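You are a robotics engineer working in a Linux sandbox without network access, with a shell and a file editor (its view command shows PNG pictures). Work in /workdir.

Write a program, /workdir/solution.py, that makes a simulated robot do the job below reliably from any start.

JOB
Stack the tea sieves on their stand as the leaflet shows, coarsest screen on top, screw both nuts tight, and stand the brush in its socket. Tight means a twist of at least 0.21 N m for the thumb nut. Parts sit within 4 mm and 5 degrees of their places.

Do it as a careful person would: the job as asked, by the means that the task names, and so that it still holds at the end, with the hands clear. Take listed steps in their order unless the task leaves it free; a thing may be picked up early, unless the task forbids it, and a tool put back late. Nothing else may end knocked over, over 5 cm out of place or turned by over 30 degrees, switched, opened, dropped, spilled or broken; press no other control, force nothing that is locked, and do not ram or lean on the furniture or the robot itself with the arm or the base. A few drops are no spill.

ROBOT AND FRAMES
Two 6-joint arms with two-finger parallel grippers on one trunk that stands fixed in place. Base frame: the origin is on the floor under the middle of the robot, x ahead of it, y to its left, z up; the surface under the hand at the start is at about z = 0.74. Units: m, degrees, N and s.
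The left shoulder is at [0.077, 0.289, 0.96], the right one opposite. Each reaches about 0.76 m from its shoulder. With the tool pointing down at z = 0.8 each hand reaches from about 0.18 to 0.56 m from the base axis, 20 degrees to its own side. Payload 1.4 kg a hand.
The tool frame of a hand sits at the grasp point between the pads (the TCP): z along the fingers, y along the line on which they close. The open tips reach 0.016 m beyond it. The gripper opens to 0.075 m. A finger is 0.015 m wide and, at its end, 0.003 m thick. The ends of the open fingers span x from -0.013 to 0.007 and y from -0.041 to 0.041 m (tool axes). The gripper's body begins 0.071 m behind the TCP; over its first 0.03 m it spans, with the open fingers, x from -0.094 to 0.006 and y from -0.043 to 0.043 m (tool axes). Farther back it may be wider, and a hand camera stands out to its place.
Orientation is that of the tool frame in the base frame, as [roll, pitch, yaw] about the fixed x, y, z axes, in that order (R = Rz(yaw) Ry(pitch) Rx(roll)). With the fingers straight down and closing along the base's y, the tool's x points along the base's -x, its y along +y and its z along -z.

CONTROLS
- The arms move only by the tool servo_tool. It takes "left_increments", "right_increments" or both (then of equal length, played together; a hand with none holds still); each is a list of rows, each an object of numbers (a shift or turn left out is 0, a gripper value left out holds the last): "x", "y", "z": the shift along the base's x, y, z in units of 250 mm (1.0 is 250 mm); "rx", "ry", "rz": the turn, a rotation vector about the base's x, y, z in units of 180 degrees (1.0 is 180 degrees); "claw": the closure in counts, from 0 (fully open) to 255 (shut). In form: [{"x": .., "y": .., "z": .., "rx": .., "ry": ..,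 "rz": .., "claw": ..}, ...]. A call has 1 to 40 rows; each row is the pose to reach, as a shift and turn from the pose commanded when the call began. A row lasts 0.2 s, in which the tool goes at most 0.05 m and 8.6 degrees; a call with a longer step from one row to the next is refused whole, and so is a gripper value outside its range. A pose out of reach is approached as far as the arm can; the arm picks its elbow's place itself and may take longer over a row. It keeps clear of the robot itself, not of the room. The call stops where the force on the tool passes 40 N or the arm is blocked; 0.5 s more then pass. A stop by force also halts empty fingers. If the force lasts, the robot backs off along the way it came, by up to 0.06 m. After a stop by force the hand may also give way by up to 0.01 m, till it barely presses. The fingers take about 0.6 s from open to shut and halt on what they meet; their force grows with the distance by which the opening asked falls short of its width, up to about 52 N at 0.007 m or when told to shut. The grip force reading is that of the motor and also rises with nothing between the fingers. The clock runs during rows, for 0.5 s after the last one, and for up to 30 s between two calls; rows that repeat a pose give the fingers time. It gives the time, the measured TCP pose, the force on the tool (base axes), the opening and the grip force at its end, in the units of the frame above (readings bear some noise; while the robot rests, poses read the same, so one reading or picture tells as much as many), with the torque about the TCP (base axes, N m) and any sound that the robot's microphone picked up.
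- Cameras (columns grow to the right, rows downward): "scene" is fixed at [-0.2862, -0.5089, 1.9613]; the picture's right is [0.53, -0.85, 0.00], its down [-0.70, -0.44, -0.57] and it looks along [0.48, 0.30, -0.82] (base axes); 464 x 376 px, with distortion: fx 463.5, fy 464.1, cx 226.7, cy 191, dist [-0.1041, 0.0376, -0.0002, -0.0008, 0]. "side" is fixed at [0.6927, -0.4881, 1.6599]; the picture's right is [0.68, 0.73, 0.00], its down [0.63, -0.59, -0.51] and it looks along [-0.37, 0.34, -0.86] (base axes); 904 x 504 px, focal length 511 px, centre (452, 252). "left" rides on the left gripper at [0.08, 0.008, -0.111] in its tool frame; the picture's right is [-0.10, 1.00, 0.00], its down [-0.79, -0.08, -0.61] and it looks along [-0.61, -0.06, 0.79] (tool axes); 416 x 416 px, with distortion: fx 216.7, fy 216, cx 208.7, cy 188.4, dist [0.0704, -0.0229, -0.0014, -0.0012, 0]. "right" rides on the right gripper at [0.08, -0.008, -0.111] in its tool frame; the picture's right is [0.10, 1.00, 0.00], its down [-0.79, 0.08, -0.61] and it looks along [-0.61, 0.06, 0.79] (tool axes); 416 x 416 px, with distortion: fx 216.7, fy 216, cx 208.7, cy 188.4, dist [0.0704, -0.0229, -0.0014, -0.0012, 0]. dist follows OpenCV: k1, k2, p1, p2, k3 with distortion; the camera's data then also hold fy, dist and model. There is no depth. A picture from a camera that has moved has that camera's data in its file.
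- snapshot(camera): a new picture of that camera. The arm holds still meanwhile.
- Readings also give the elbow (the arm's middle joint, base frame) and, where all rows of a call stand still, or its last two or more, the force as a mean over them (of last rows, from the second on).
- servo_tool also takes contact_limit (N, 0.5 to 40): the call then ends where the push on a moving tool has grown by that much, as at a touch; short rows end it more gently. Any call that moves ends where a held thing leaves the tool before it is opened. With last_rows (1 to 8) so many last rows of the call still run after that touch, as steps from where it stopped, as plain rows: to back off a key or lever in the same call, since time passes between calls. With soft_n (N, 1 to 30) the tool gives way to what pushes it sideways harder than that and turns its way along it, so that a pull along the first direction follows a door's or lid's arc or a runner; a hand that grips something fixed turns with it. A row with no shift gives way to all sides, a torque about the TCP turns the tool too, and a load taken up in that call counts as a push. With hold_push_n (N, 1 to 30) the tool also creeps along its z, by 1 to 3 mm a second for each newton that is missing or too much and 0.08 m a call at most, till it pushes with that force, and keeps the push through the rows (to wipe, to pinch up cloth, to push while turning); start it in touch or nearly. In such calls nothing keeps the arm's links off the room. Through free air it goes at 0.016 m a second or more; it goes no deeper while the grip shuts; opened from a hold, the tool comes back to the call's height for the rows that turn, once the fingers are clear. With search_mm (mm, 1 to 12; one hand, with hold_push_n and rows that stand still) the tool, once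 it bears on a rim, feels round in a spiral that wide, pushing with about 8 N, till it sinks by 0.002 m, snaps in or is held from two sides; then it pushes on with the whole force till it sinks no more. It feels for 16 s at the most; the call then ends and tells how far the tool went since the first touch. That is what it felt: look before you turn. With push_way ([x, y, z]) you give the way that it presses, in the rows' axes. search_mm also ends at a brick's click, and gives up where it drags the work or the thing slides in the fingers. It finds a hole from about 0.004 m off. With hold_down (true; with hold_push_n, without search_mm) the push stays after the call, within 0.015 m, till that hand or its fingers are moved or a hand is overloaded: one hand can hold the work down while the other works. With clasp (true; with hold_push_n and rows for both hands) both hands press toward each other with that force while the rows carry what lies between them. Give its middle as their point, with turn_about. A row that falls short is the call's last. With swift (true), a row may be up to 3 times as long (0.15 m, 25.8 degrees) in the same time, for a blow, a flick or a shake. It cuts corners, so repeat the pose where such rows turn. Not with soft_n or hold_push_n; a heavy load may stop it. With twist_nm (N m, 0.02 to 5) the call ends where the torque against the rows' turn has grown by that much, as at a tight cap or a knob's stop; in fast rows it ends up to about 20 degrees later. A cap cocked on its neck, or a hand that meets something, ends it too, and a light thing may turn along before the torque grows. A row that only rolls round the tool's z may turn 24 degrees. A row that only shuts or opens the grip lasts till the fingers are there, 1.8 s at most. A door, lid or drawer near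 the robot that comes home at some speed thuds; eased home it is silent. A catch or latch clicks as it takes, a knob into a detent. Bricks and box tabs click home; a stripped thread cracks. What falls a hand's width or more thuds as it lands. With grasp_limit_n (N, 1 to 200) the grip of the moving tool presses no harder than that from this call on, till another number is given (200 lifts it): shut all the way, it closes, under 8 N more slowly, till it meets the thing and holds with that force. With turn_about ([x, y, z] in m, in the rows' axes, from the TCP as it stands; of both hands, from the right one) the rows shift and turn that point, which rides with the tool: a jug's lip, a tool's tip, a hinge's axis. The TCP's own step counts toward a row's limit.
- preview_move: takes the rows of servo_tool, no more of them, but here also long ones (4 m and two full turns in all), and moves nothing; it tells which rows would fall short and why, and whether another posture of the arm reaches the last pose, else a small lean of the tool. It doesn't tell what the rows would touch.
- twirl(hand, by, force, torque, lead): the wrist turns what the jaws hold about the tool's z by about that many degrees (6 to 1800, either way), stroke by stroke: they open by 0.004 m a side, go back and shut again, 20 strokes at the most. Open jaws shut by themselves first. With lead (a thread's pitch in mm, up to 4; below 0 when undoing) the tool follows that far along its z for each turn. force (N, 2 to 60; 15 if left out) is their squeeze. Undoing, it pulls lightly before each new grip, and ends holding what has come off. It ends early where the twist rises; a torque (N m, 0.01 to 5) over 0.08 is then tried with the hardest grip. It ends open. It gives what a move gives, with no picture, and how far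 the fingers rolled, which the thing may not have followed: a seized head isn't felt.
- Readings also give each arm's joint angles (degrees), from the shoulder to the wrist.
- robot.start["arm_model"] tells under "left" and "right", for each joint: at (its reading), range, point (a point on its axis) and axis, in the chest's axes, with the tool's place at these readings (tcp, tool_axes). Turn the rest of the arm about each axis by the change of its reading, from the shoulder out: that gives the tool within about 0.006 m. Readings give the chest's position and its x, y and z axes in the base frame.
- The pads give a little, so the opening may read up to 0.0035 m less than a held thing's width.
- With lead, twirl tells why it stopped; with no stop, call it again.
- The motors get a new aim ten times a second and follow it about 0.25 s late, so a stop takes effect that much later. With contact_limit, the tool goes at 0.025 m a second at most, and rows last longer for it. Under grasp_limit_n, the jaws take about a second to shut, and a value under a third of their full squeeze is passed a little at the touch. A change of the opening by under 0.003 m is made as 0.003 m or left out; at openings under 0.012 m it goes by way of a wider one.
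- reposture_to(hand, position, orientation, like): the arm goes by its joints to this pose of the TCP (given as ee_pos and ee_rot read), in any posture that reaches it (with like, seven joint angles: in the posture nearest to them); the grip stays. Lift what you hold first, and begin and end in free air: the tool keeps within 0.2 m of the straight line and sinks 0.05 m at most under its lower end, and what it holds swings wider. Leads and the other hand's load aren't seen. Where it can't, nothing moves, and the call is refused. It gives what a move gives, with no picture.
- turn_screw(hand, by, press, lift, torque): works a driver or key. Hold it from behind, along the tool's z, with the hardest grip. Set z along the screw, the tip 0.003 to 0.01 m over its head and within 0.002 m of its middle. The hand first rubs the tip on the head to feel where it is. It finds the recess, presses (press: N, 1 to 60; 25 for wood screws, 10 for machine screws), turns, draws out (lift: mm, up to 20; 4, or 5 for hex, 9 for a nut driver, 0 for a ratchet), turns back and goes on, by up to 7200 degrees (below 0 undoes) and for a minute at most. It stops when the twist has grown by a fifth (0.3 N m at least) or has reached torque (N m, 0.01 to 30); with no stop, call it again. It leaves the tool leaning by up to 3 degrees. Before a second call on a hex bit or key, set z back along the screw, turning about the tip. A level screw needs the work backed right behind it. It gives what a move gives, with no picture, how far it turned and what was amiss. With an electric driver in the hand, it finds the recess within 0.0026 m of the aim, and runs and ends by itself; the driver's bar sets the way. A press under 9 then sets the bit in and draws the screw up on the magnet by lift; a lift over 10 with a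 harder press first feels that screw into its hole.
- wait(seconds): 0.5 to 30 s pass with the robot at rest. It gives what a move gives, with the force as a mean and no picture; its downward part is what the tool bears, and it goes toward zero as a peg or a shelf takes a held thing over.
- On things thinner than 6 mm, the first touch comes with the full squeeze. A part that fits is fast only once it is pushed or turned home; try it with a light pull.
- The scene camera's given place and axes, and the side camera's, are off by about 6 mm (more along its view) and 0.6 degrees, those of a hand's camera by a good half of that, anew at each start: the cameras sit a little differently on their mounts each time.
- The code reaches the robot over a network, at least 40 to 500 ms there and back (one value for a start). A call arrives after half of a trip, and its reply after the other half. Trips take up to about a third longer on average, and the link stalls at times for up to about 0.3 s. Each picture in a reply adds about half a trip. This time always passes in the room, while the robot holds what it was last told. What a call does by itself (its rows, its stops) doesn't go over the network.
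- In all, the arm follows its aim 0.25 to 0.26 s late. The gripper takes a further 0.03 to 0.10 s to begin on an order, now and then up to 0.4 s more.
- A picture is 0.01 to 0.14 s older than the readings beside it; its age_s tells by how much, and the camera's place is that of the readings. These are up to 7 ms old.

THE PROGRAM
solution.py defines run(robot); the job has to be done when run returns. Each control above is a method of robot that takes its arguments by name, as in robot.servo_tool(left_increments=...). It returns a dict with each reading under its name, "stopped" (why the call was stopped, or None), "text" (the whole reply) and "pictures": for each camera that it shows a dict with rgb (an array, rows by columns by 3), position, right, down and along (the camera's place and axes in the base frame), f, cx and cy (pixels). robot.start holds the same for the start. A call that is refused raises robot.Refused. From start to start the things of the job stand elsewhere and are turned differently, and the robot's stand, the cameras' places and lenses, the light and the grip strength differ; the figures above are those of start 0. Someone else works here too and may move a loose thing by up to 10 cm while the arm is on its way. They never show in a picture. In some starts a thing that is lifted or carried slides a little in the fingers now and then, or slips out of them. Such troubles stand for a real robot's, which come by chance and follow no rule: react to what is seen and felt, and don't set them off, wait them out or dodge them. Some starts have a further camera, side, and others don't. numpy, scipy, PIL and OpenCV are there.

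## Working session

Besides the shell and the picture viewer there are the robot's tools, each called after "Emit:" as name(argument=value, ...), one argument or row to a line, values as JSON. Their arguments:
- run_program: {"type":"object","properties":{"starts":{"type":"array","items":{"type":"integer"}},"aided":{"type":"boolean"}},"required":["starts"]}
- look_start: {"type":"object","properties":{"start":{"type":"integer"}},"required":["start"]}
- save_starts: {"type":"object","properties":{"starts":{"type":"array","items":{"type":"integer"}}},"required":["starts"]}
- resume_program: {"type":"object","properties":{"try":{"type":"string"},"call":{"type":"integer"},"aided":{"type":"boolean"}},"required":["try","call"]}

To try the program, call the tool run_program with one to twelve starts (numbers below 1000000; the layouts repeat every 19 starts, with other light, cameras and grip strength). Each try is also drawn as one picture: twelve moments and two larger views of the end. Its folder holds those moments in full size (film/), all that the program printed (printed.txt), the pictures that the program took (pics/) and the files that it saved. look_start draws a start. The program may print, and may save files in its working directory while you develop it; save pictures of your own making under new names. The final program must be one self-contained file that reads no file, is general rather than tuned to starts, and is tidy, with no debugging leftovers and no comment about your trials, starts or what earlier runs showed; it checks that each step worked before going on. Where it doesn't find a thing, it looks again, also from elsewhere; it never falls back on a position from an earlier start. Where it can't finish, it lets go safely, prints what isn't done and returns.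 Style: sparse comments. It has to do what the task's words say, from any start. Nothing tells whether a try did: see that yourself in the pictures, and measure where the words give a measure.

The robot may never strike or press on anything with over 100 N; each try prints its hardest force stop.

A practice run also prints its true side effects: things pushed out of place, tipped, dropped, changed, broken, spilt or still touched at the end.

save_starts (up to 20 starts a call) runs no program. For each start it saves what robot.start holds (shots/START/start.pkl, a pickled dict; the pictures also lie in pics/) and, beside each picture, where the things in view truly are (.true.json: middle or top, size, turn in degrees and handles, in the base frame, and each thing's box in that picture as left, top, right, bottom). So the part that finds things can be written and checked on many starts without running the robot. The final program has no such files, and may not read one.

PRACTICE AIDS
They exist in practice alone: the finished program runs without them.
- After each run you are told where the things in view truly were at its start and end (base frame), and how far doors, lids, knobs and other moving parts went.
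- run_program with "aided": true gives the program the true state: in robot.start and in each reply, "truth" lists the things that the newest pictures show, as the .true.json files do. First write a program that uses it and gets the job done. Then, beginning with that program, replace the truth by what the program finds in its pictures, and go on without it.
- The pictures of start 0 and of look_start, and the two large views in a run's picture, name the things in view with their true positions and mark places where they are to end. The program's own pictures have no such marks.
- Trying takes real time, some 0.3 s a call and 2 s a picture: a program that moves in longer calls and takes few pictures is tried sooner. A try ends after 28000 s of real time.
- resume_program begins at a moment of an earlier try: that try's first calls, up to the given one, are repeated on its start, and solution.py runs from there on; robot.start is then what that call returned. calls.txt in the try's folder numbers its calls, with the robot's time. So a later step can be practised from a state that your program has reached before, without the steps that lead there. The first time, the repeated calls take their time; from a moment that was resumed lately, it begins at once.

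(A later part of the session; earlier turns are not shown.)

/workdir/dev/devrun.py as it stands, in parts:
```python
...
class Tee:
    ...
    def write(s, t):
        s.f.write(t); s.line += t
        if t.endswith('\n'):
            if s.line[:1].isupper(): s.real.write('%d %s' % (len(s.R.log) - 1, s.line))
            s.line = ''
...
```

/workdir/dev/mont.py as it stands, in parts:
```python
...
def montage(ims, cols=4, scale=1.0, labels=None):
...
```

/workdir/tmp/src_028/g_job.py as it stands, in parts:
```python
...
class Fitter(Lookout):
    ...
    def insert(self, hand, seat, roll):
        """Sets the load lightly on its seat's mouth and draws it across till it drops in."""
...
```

View /workdir/runs/028_start103/film.png

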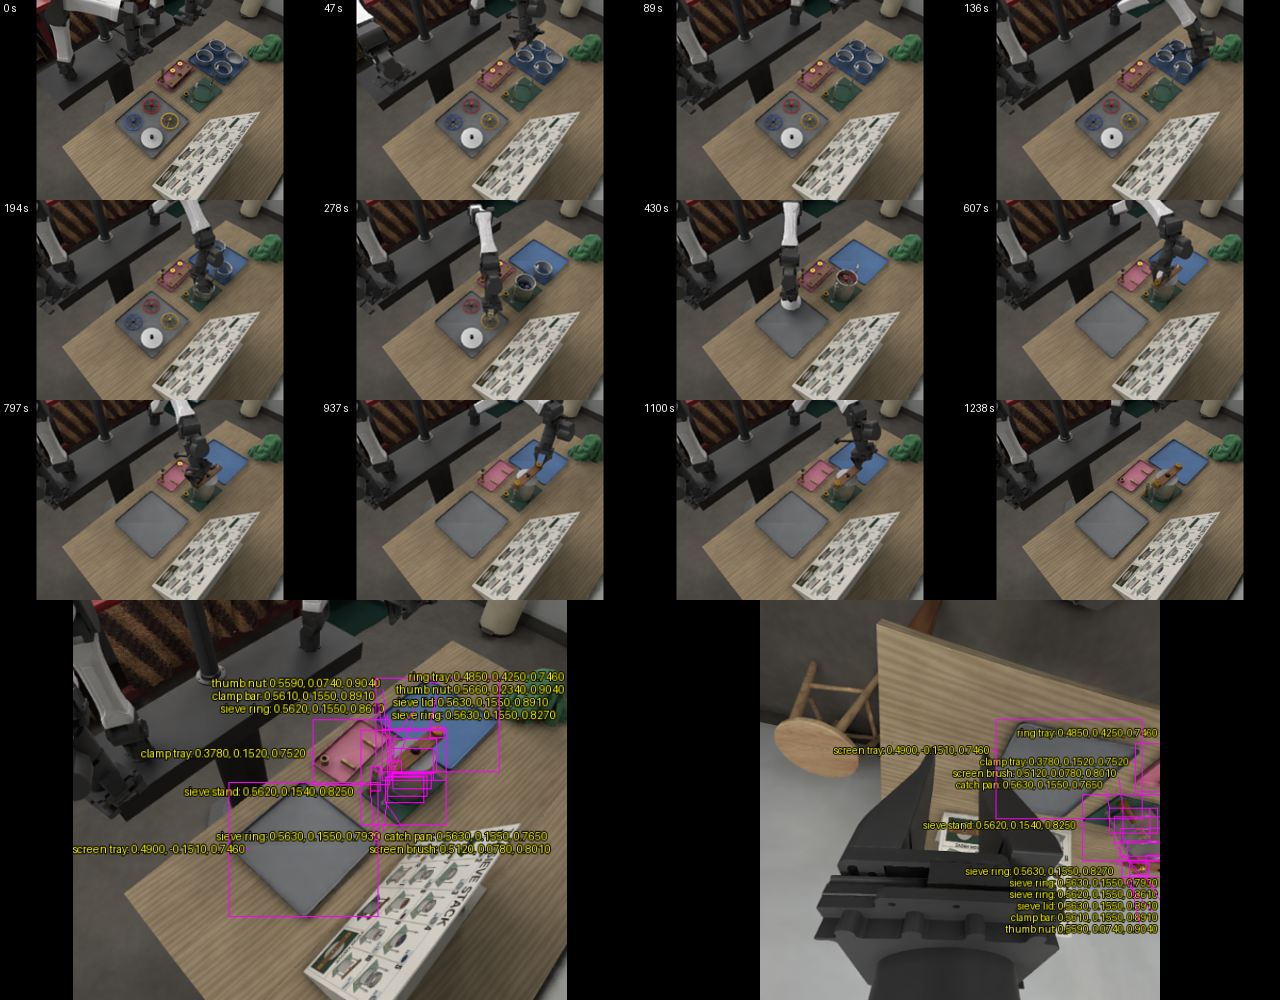

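View /workdir/runs/028_start125/film.png

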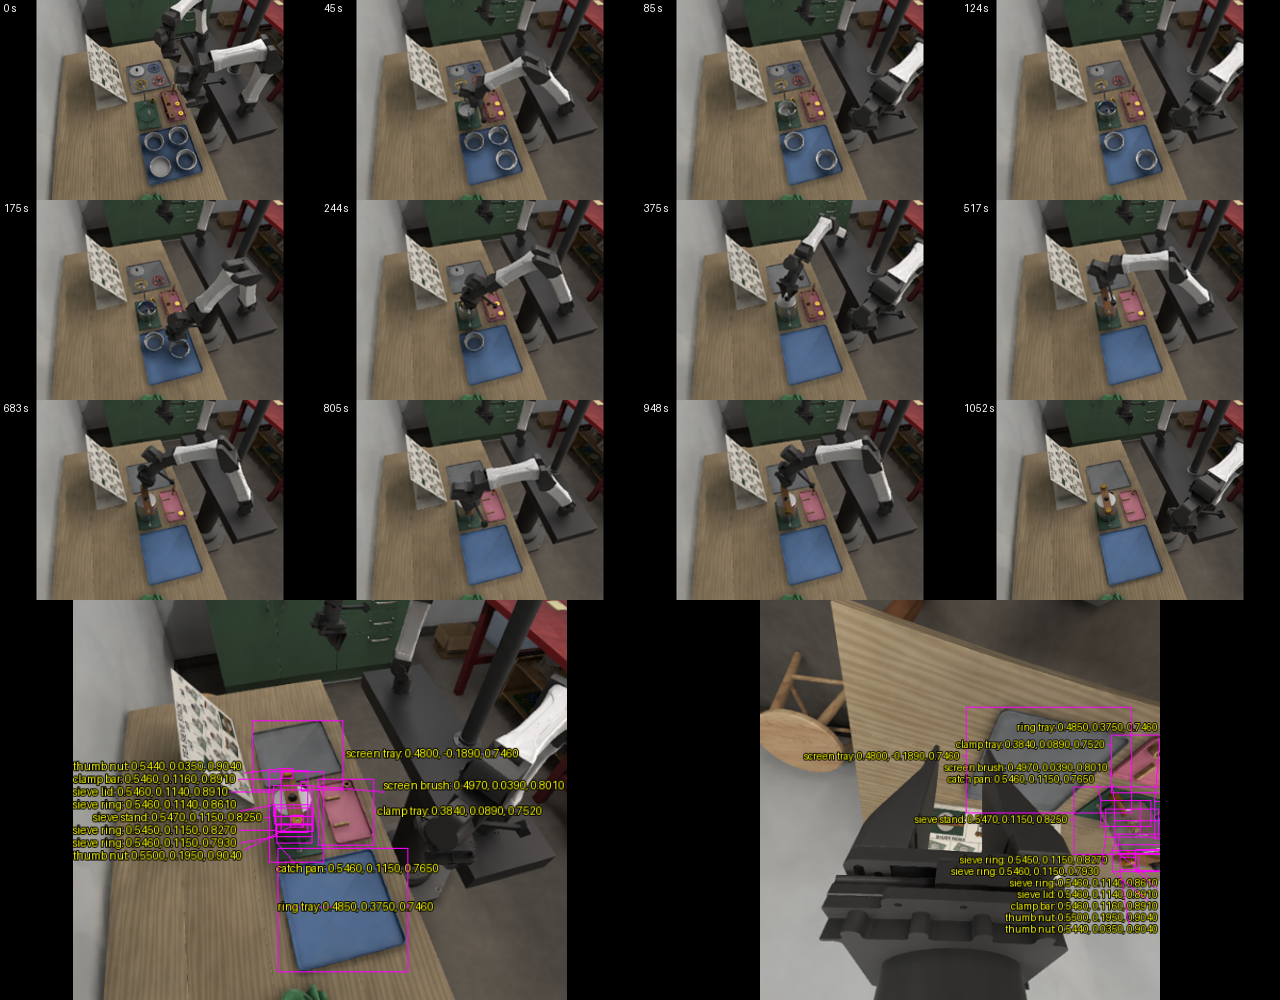

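```bash
cd /workdir && export OMP_NUM_THREADS=1 && ls runs/028_start103/pics | head -6 && cat > dev/sheet.py <<'E'
"""sheet.py RUN FROM_S TO_S OUT: contact sheet of the program's pictures between two robot times."""
import sys,glob,os,cv2
sys.path.insert(0,'/workdir/dev'); from mont import montage,write
run,a,b,out=sys.argv[1],float(sys.argv[2]),float(sys.argv[3]),sys.argv[4]
t={int(l.split()[0]):float(l.split()[1]) for l in open(f'/workdir/runs/{run}/calls.txt') if l.split() and l.split()[0].isdigit()}
snaps=[int(l.split()[0]) for l in open(f'/workdir/runs/{run}/calls.txt') if 'snapshot' in l]
F=sorted(f for f in glob.glob(f'/workdir/runs/{run}/pics/*.png') if not os.path.basename(f).startswith('000'))
print(len(F),len(snaps),[os.path.basename(f) for f in F[:4]],snaps[:4])
P=[(f,k) for f,k in zip(F,snaps) if a<=t[k]<=b]
write(out,montage([cv2.imread(f)[:270,:,::-1] for f,k in P],6,.66,['%d %.0fs'%(k,t[k]) for f,k in P]))
E
python dev/sheet.py 028_start103 265 450 tmp/a.png; python dev/sheet.py 028_start116 190 380 tmp/b.png
```

```text
000_left.json
000_left.png
000_right.json
000_right.png
000_scene.json
000_scene.png
140 140 ['002_left.png', '005_right.png', '007_left.png', '010_right.png'] [2, 4, 6, 8]
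134 134 ['002_left.png', '005_right.png', '007_left.png', '010_right.png'] [2, 4, 6, 8]
```

View /workdir/tmp/a.png

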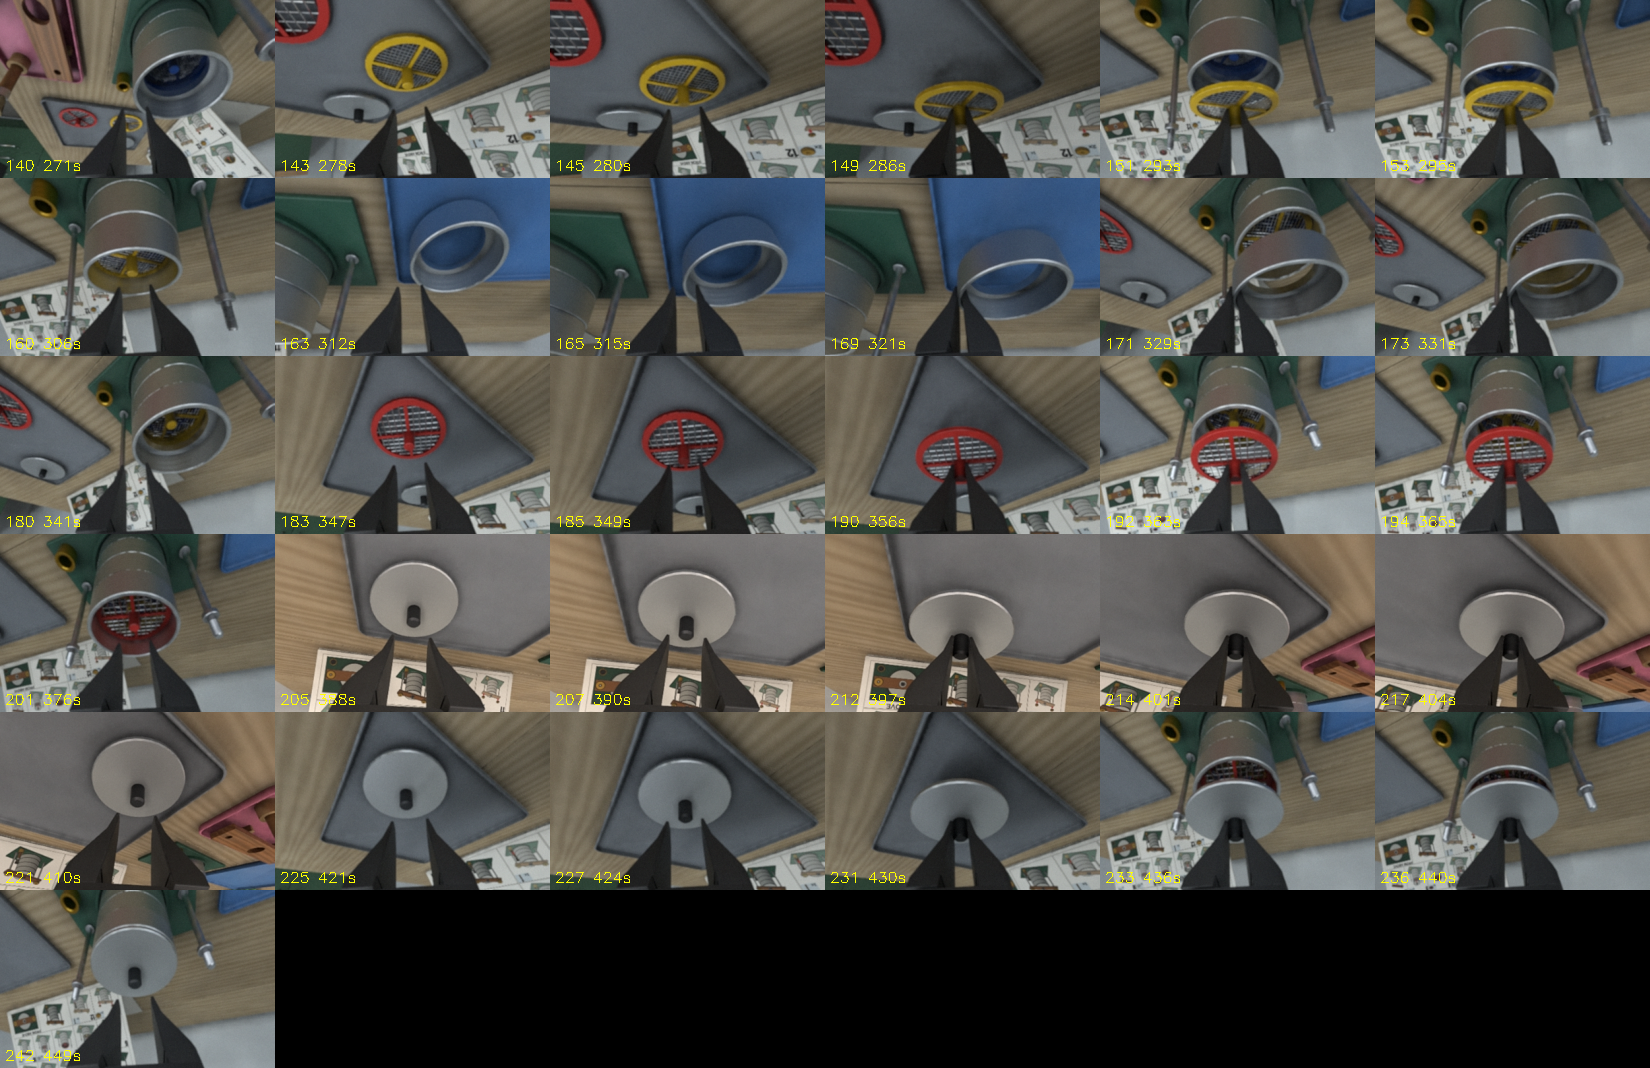

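View /workdir/tmp/b.png

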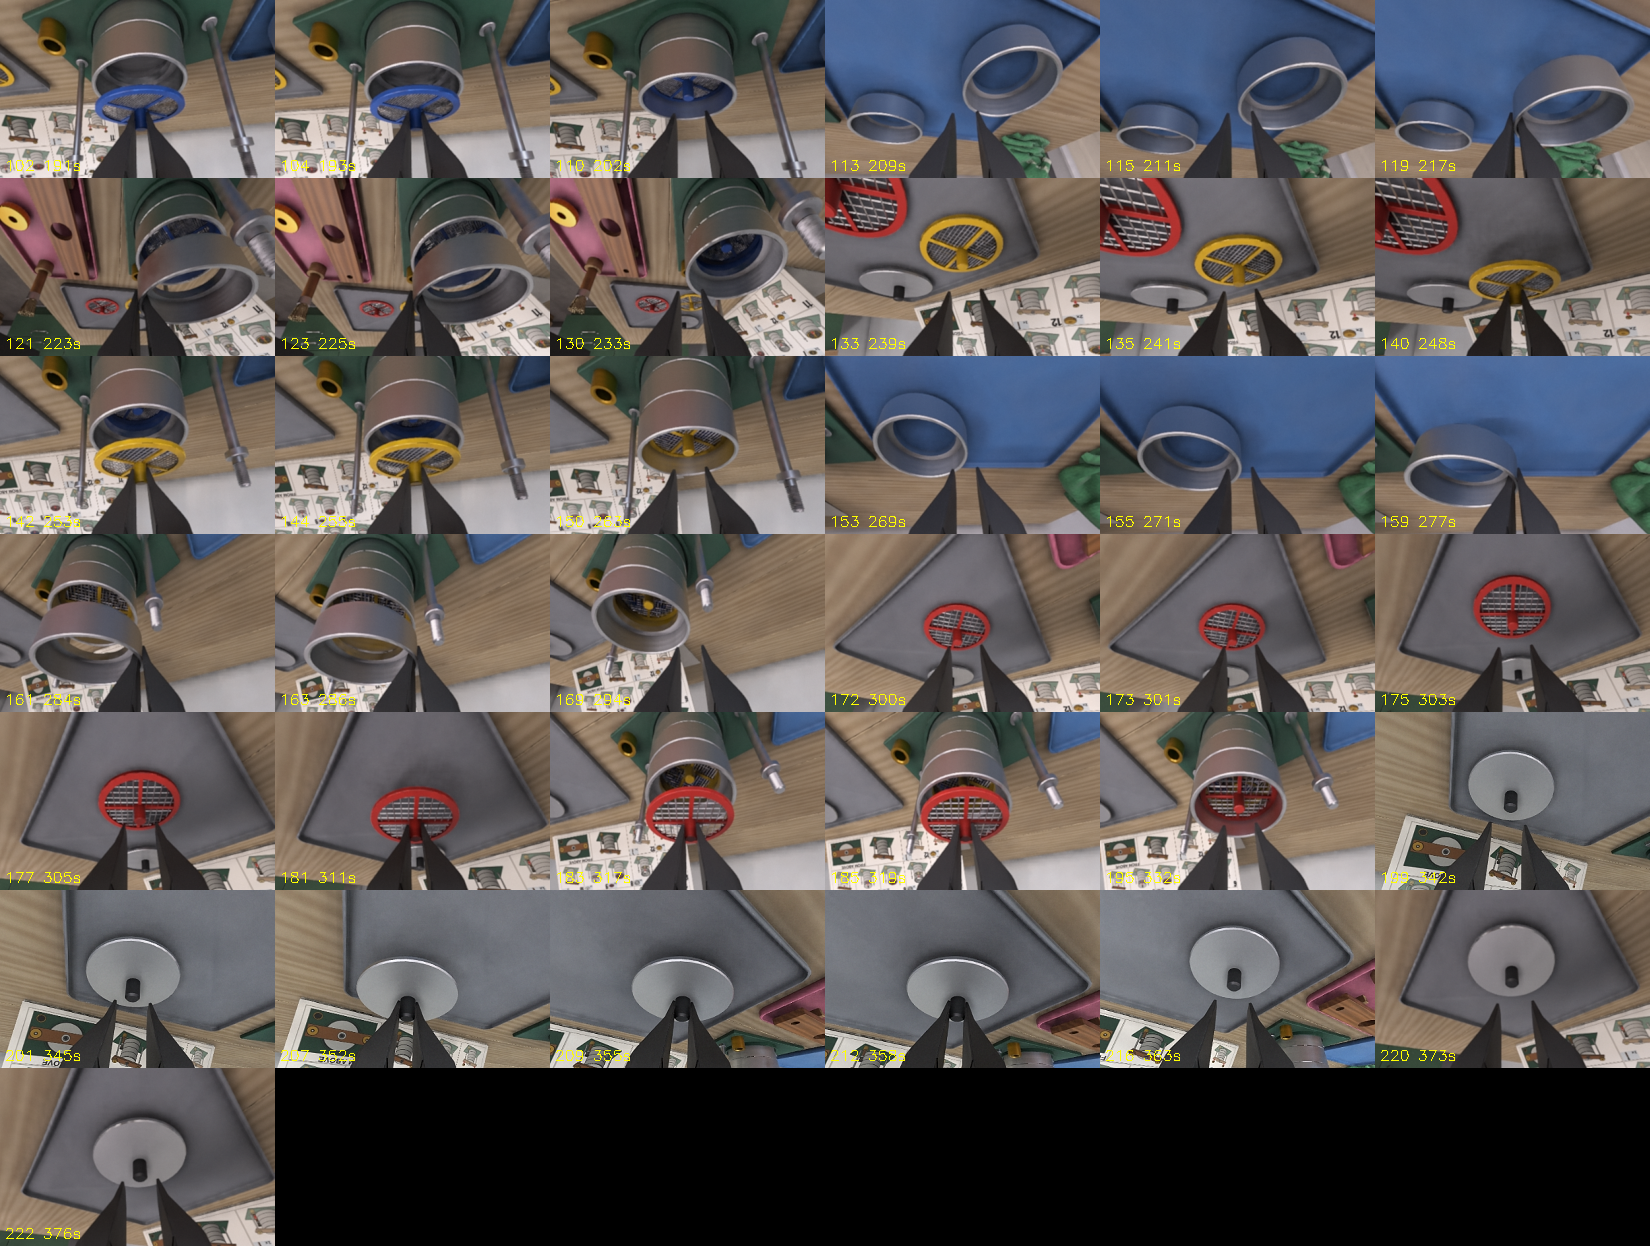

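```bash
cd /workdir && export OMP_NUM_THREADS=1 && python dev/sheet.py 028_start125 125 350 tmp/a.png && python - <<'E'
import sys,glob,cv2
sys.path.insert(0,'dev'); from mont import montage,write
S=[100,103,104,110,113,116,125,155,99,102,107,109]
I=[cv2.imread(sorted(glob.glob(f'runs/028_start{s}/film/*.png'))[-1])[...,::-1] for s in S]
write('tmp/b.png',montage(I,4,.9,S))
E
python dev/sheet.py 028_start100 380 860 tmp/c.png; for d in runs/028_start*; do cmp -s $d/solution.py solution.py || echo differs $d; done; cat runs/028_start100/printed.txt
```

```text
127 127 ['002_left.png', '005_right.png', '007_left.png', '010_right.png'] [2, 4, 6, 8]
121 121 ['002_left.png', '005_right.png', '007_left.png', '010_right.png'] [2, 4, 6, 8]
Trying again, as no way to carry the nut
Done: the sieves are stacked, both nuts are tight and the brush stands in its socket.
```

View /workdir/tmp/a.png

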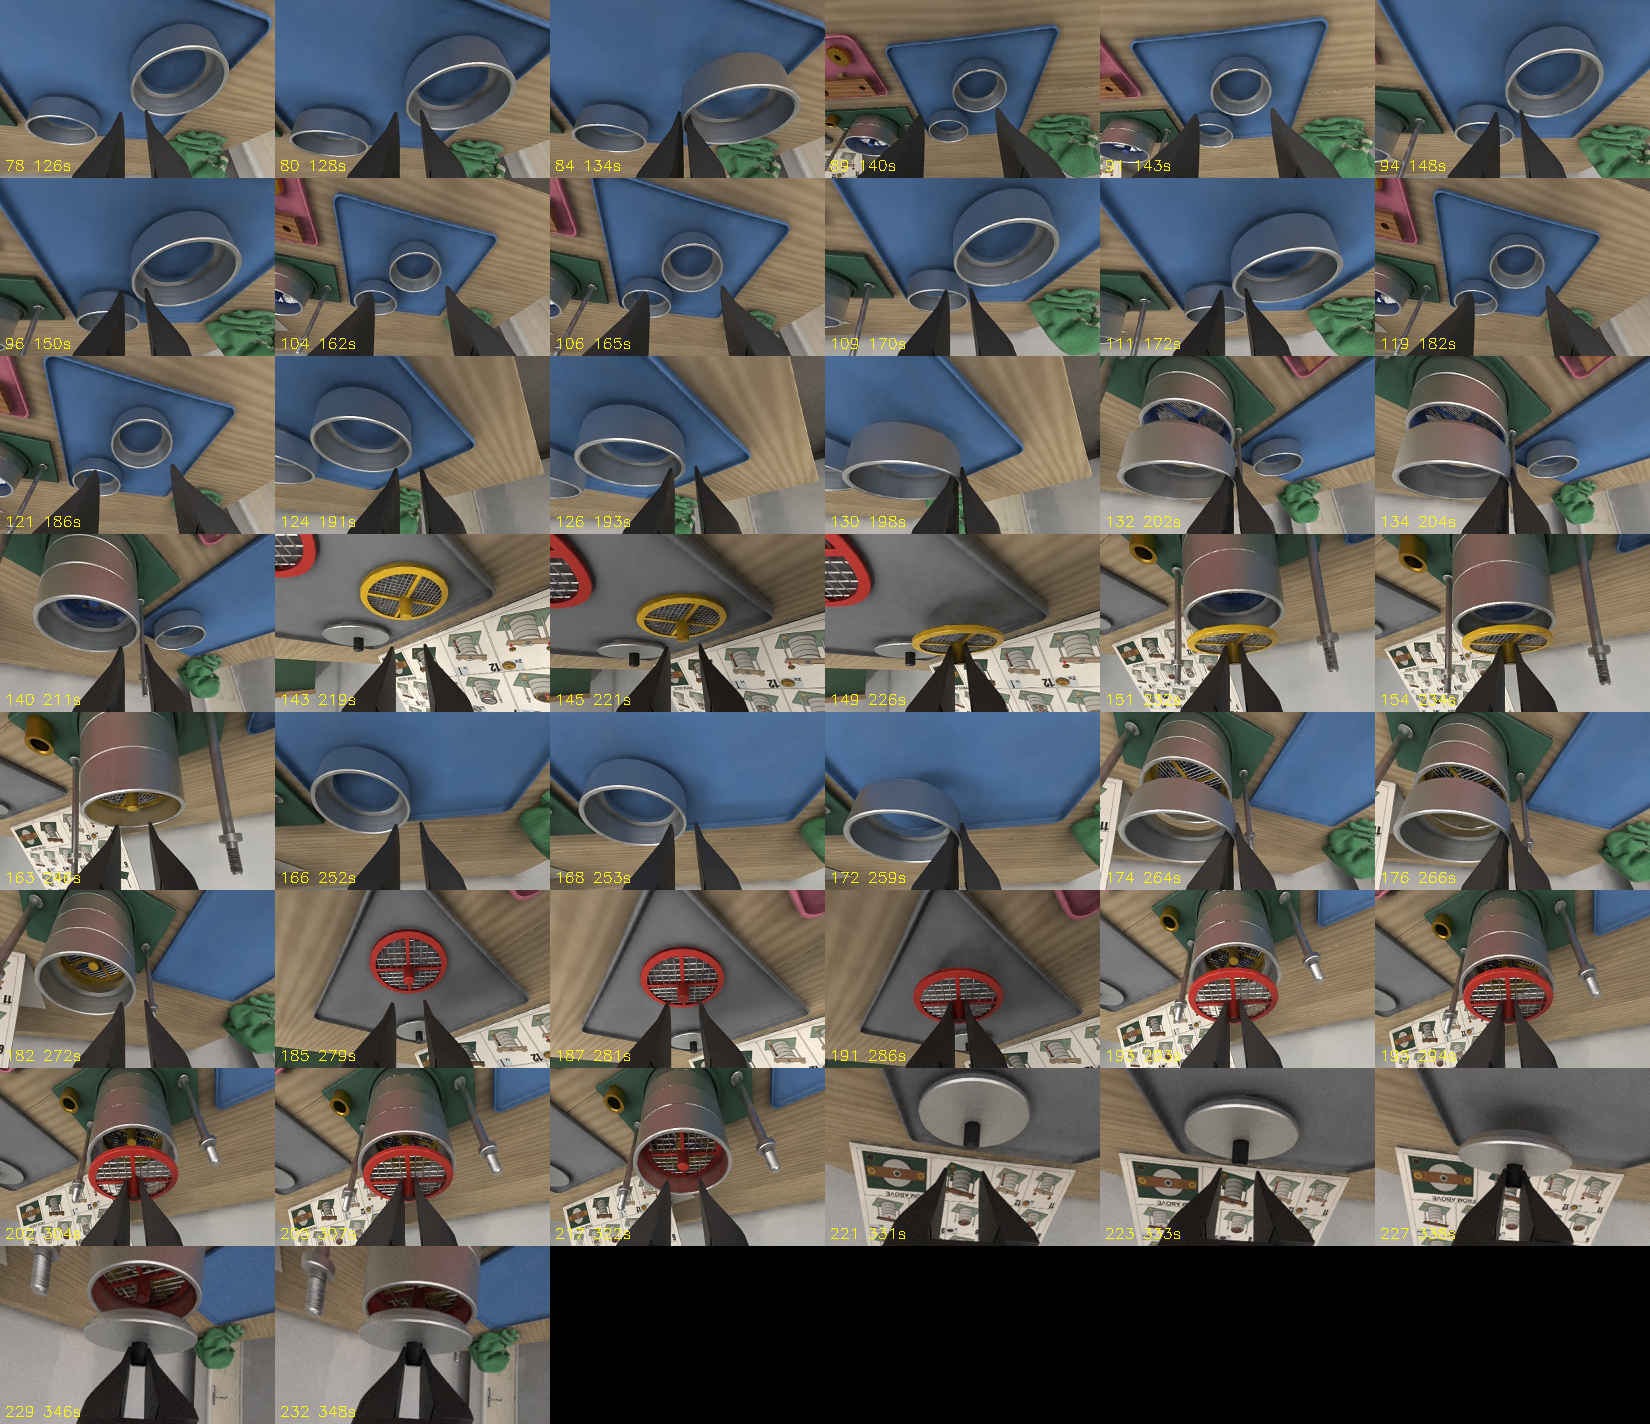

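View /workdir/tmp/b.png

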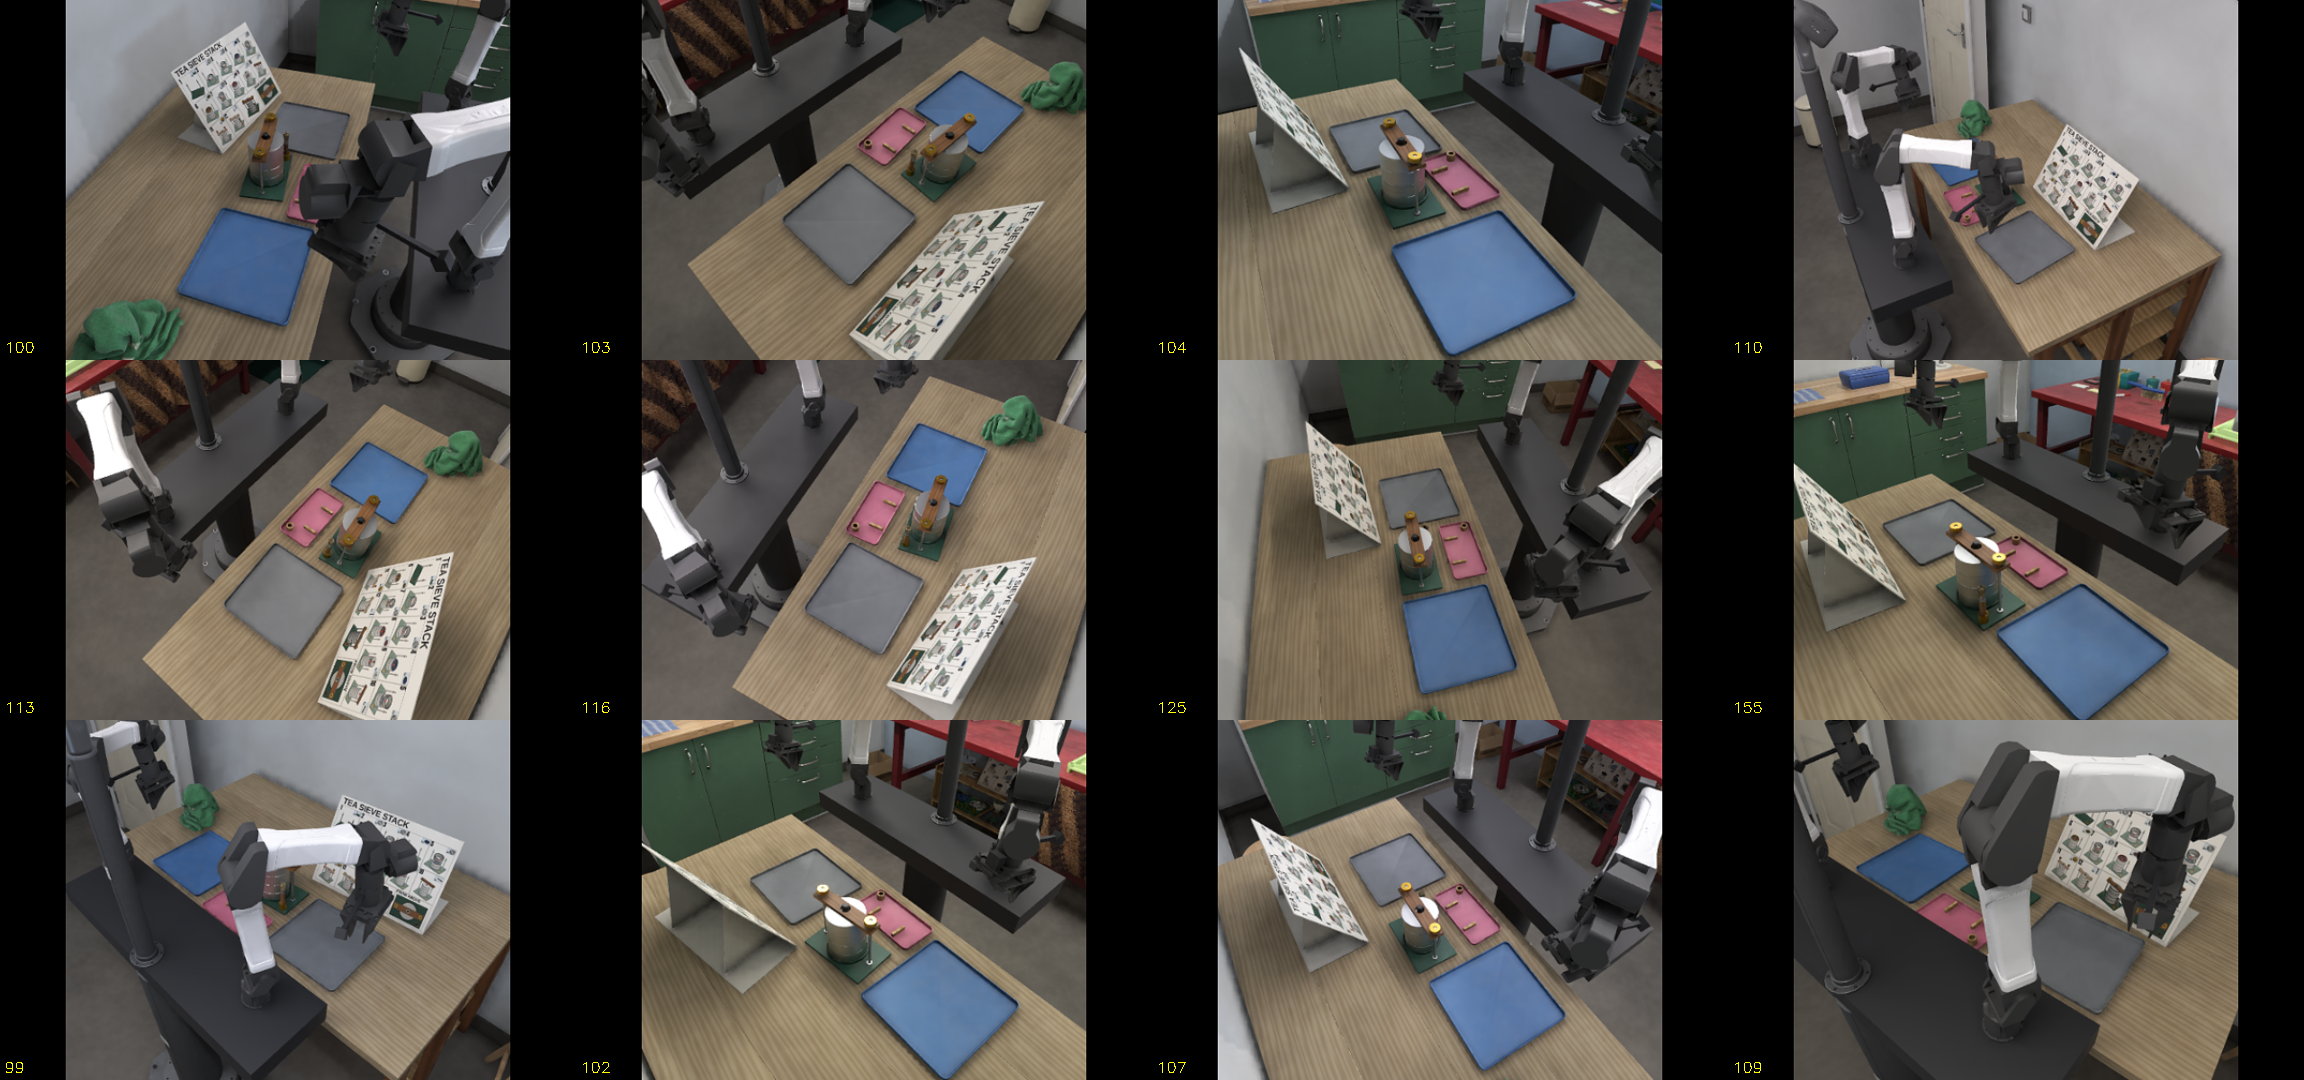

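View /workdir/tmp/c.png

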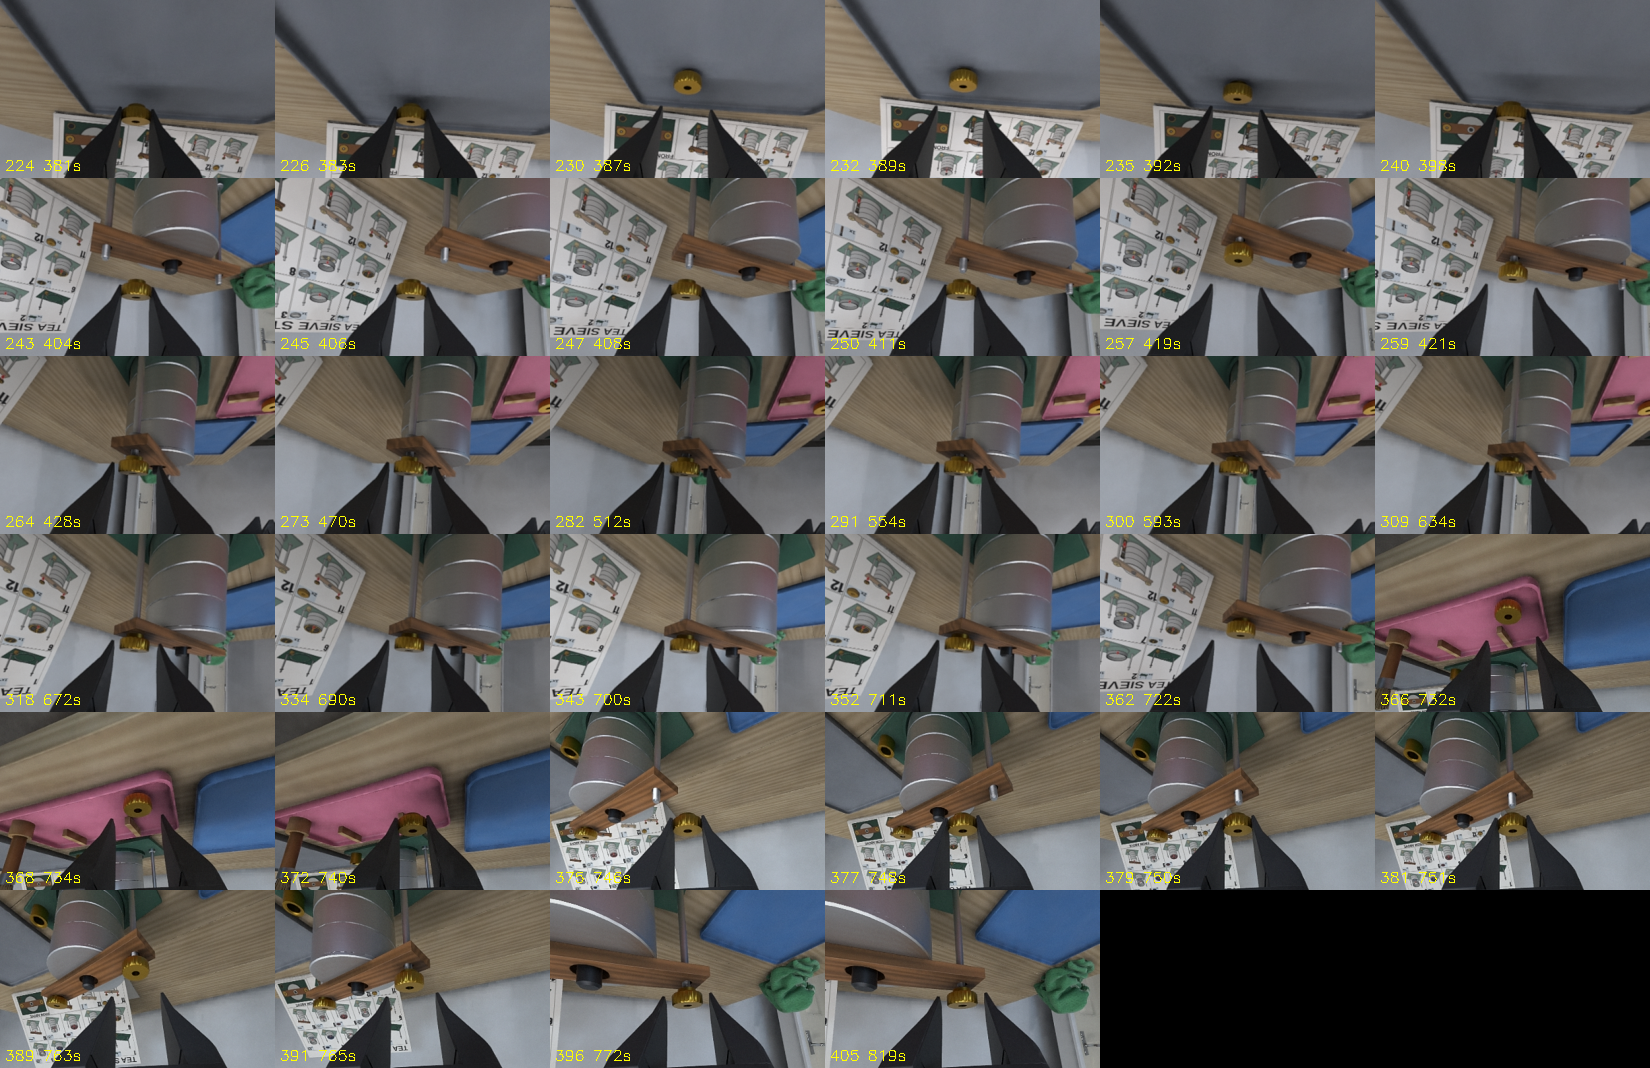

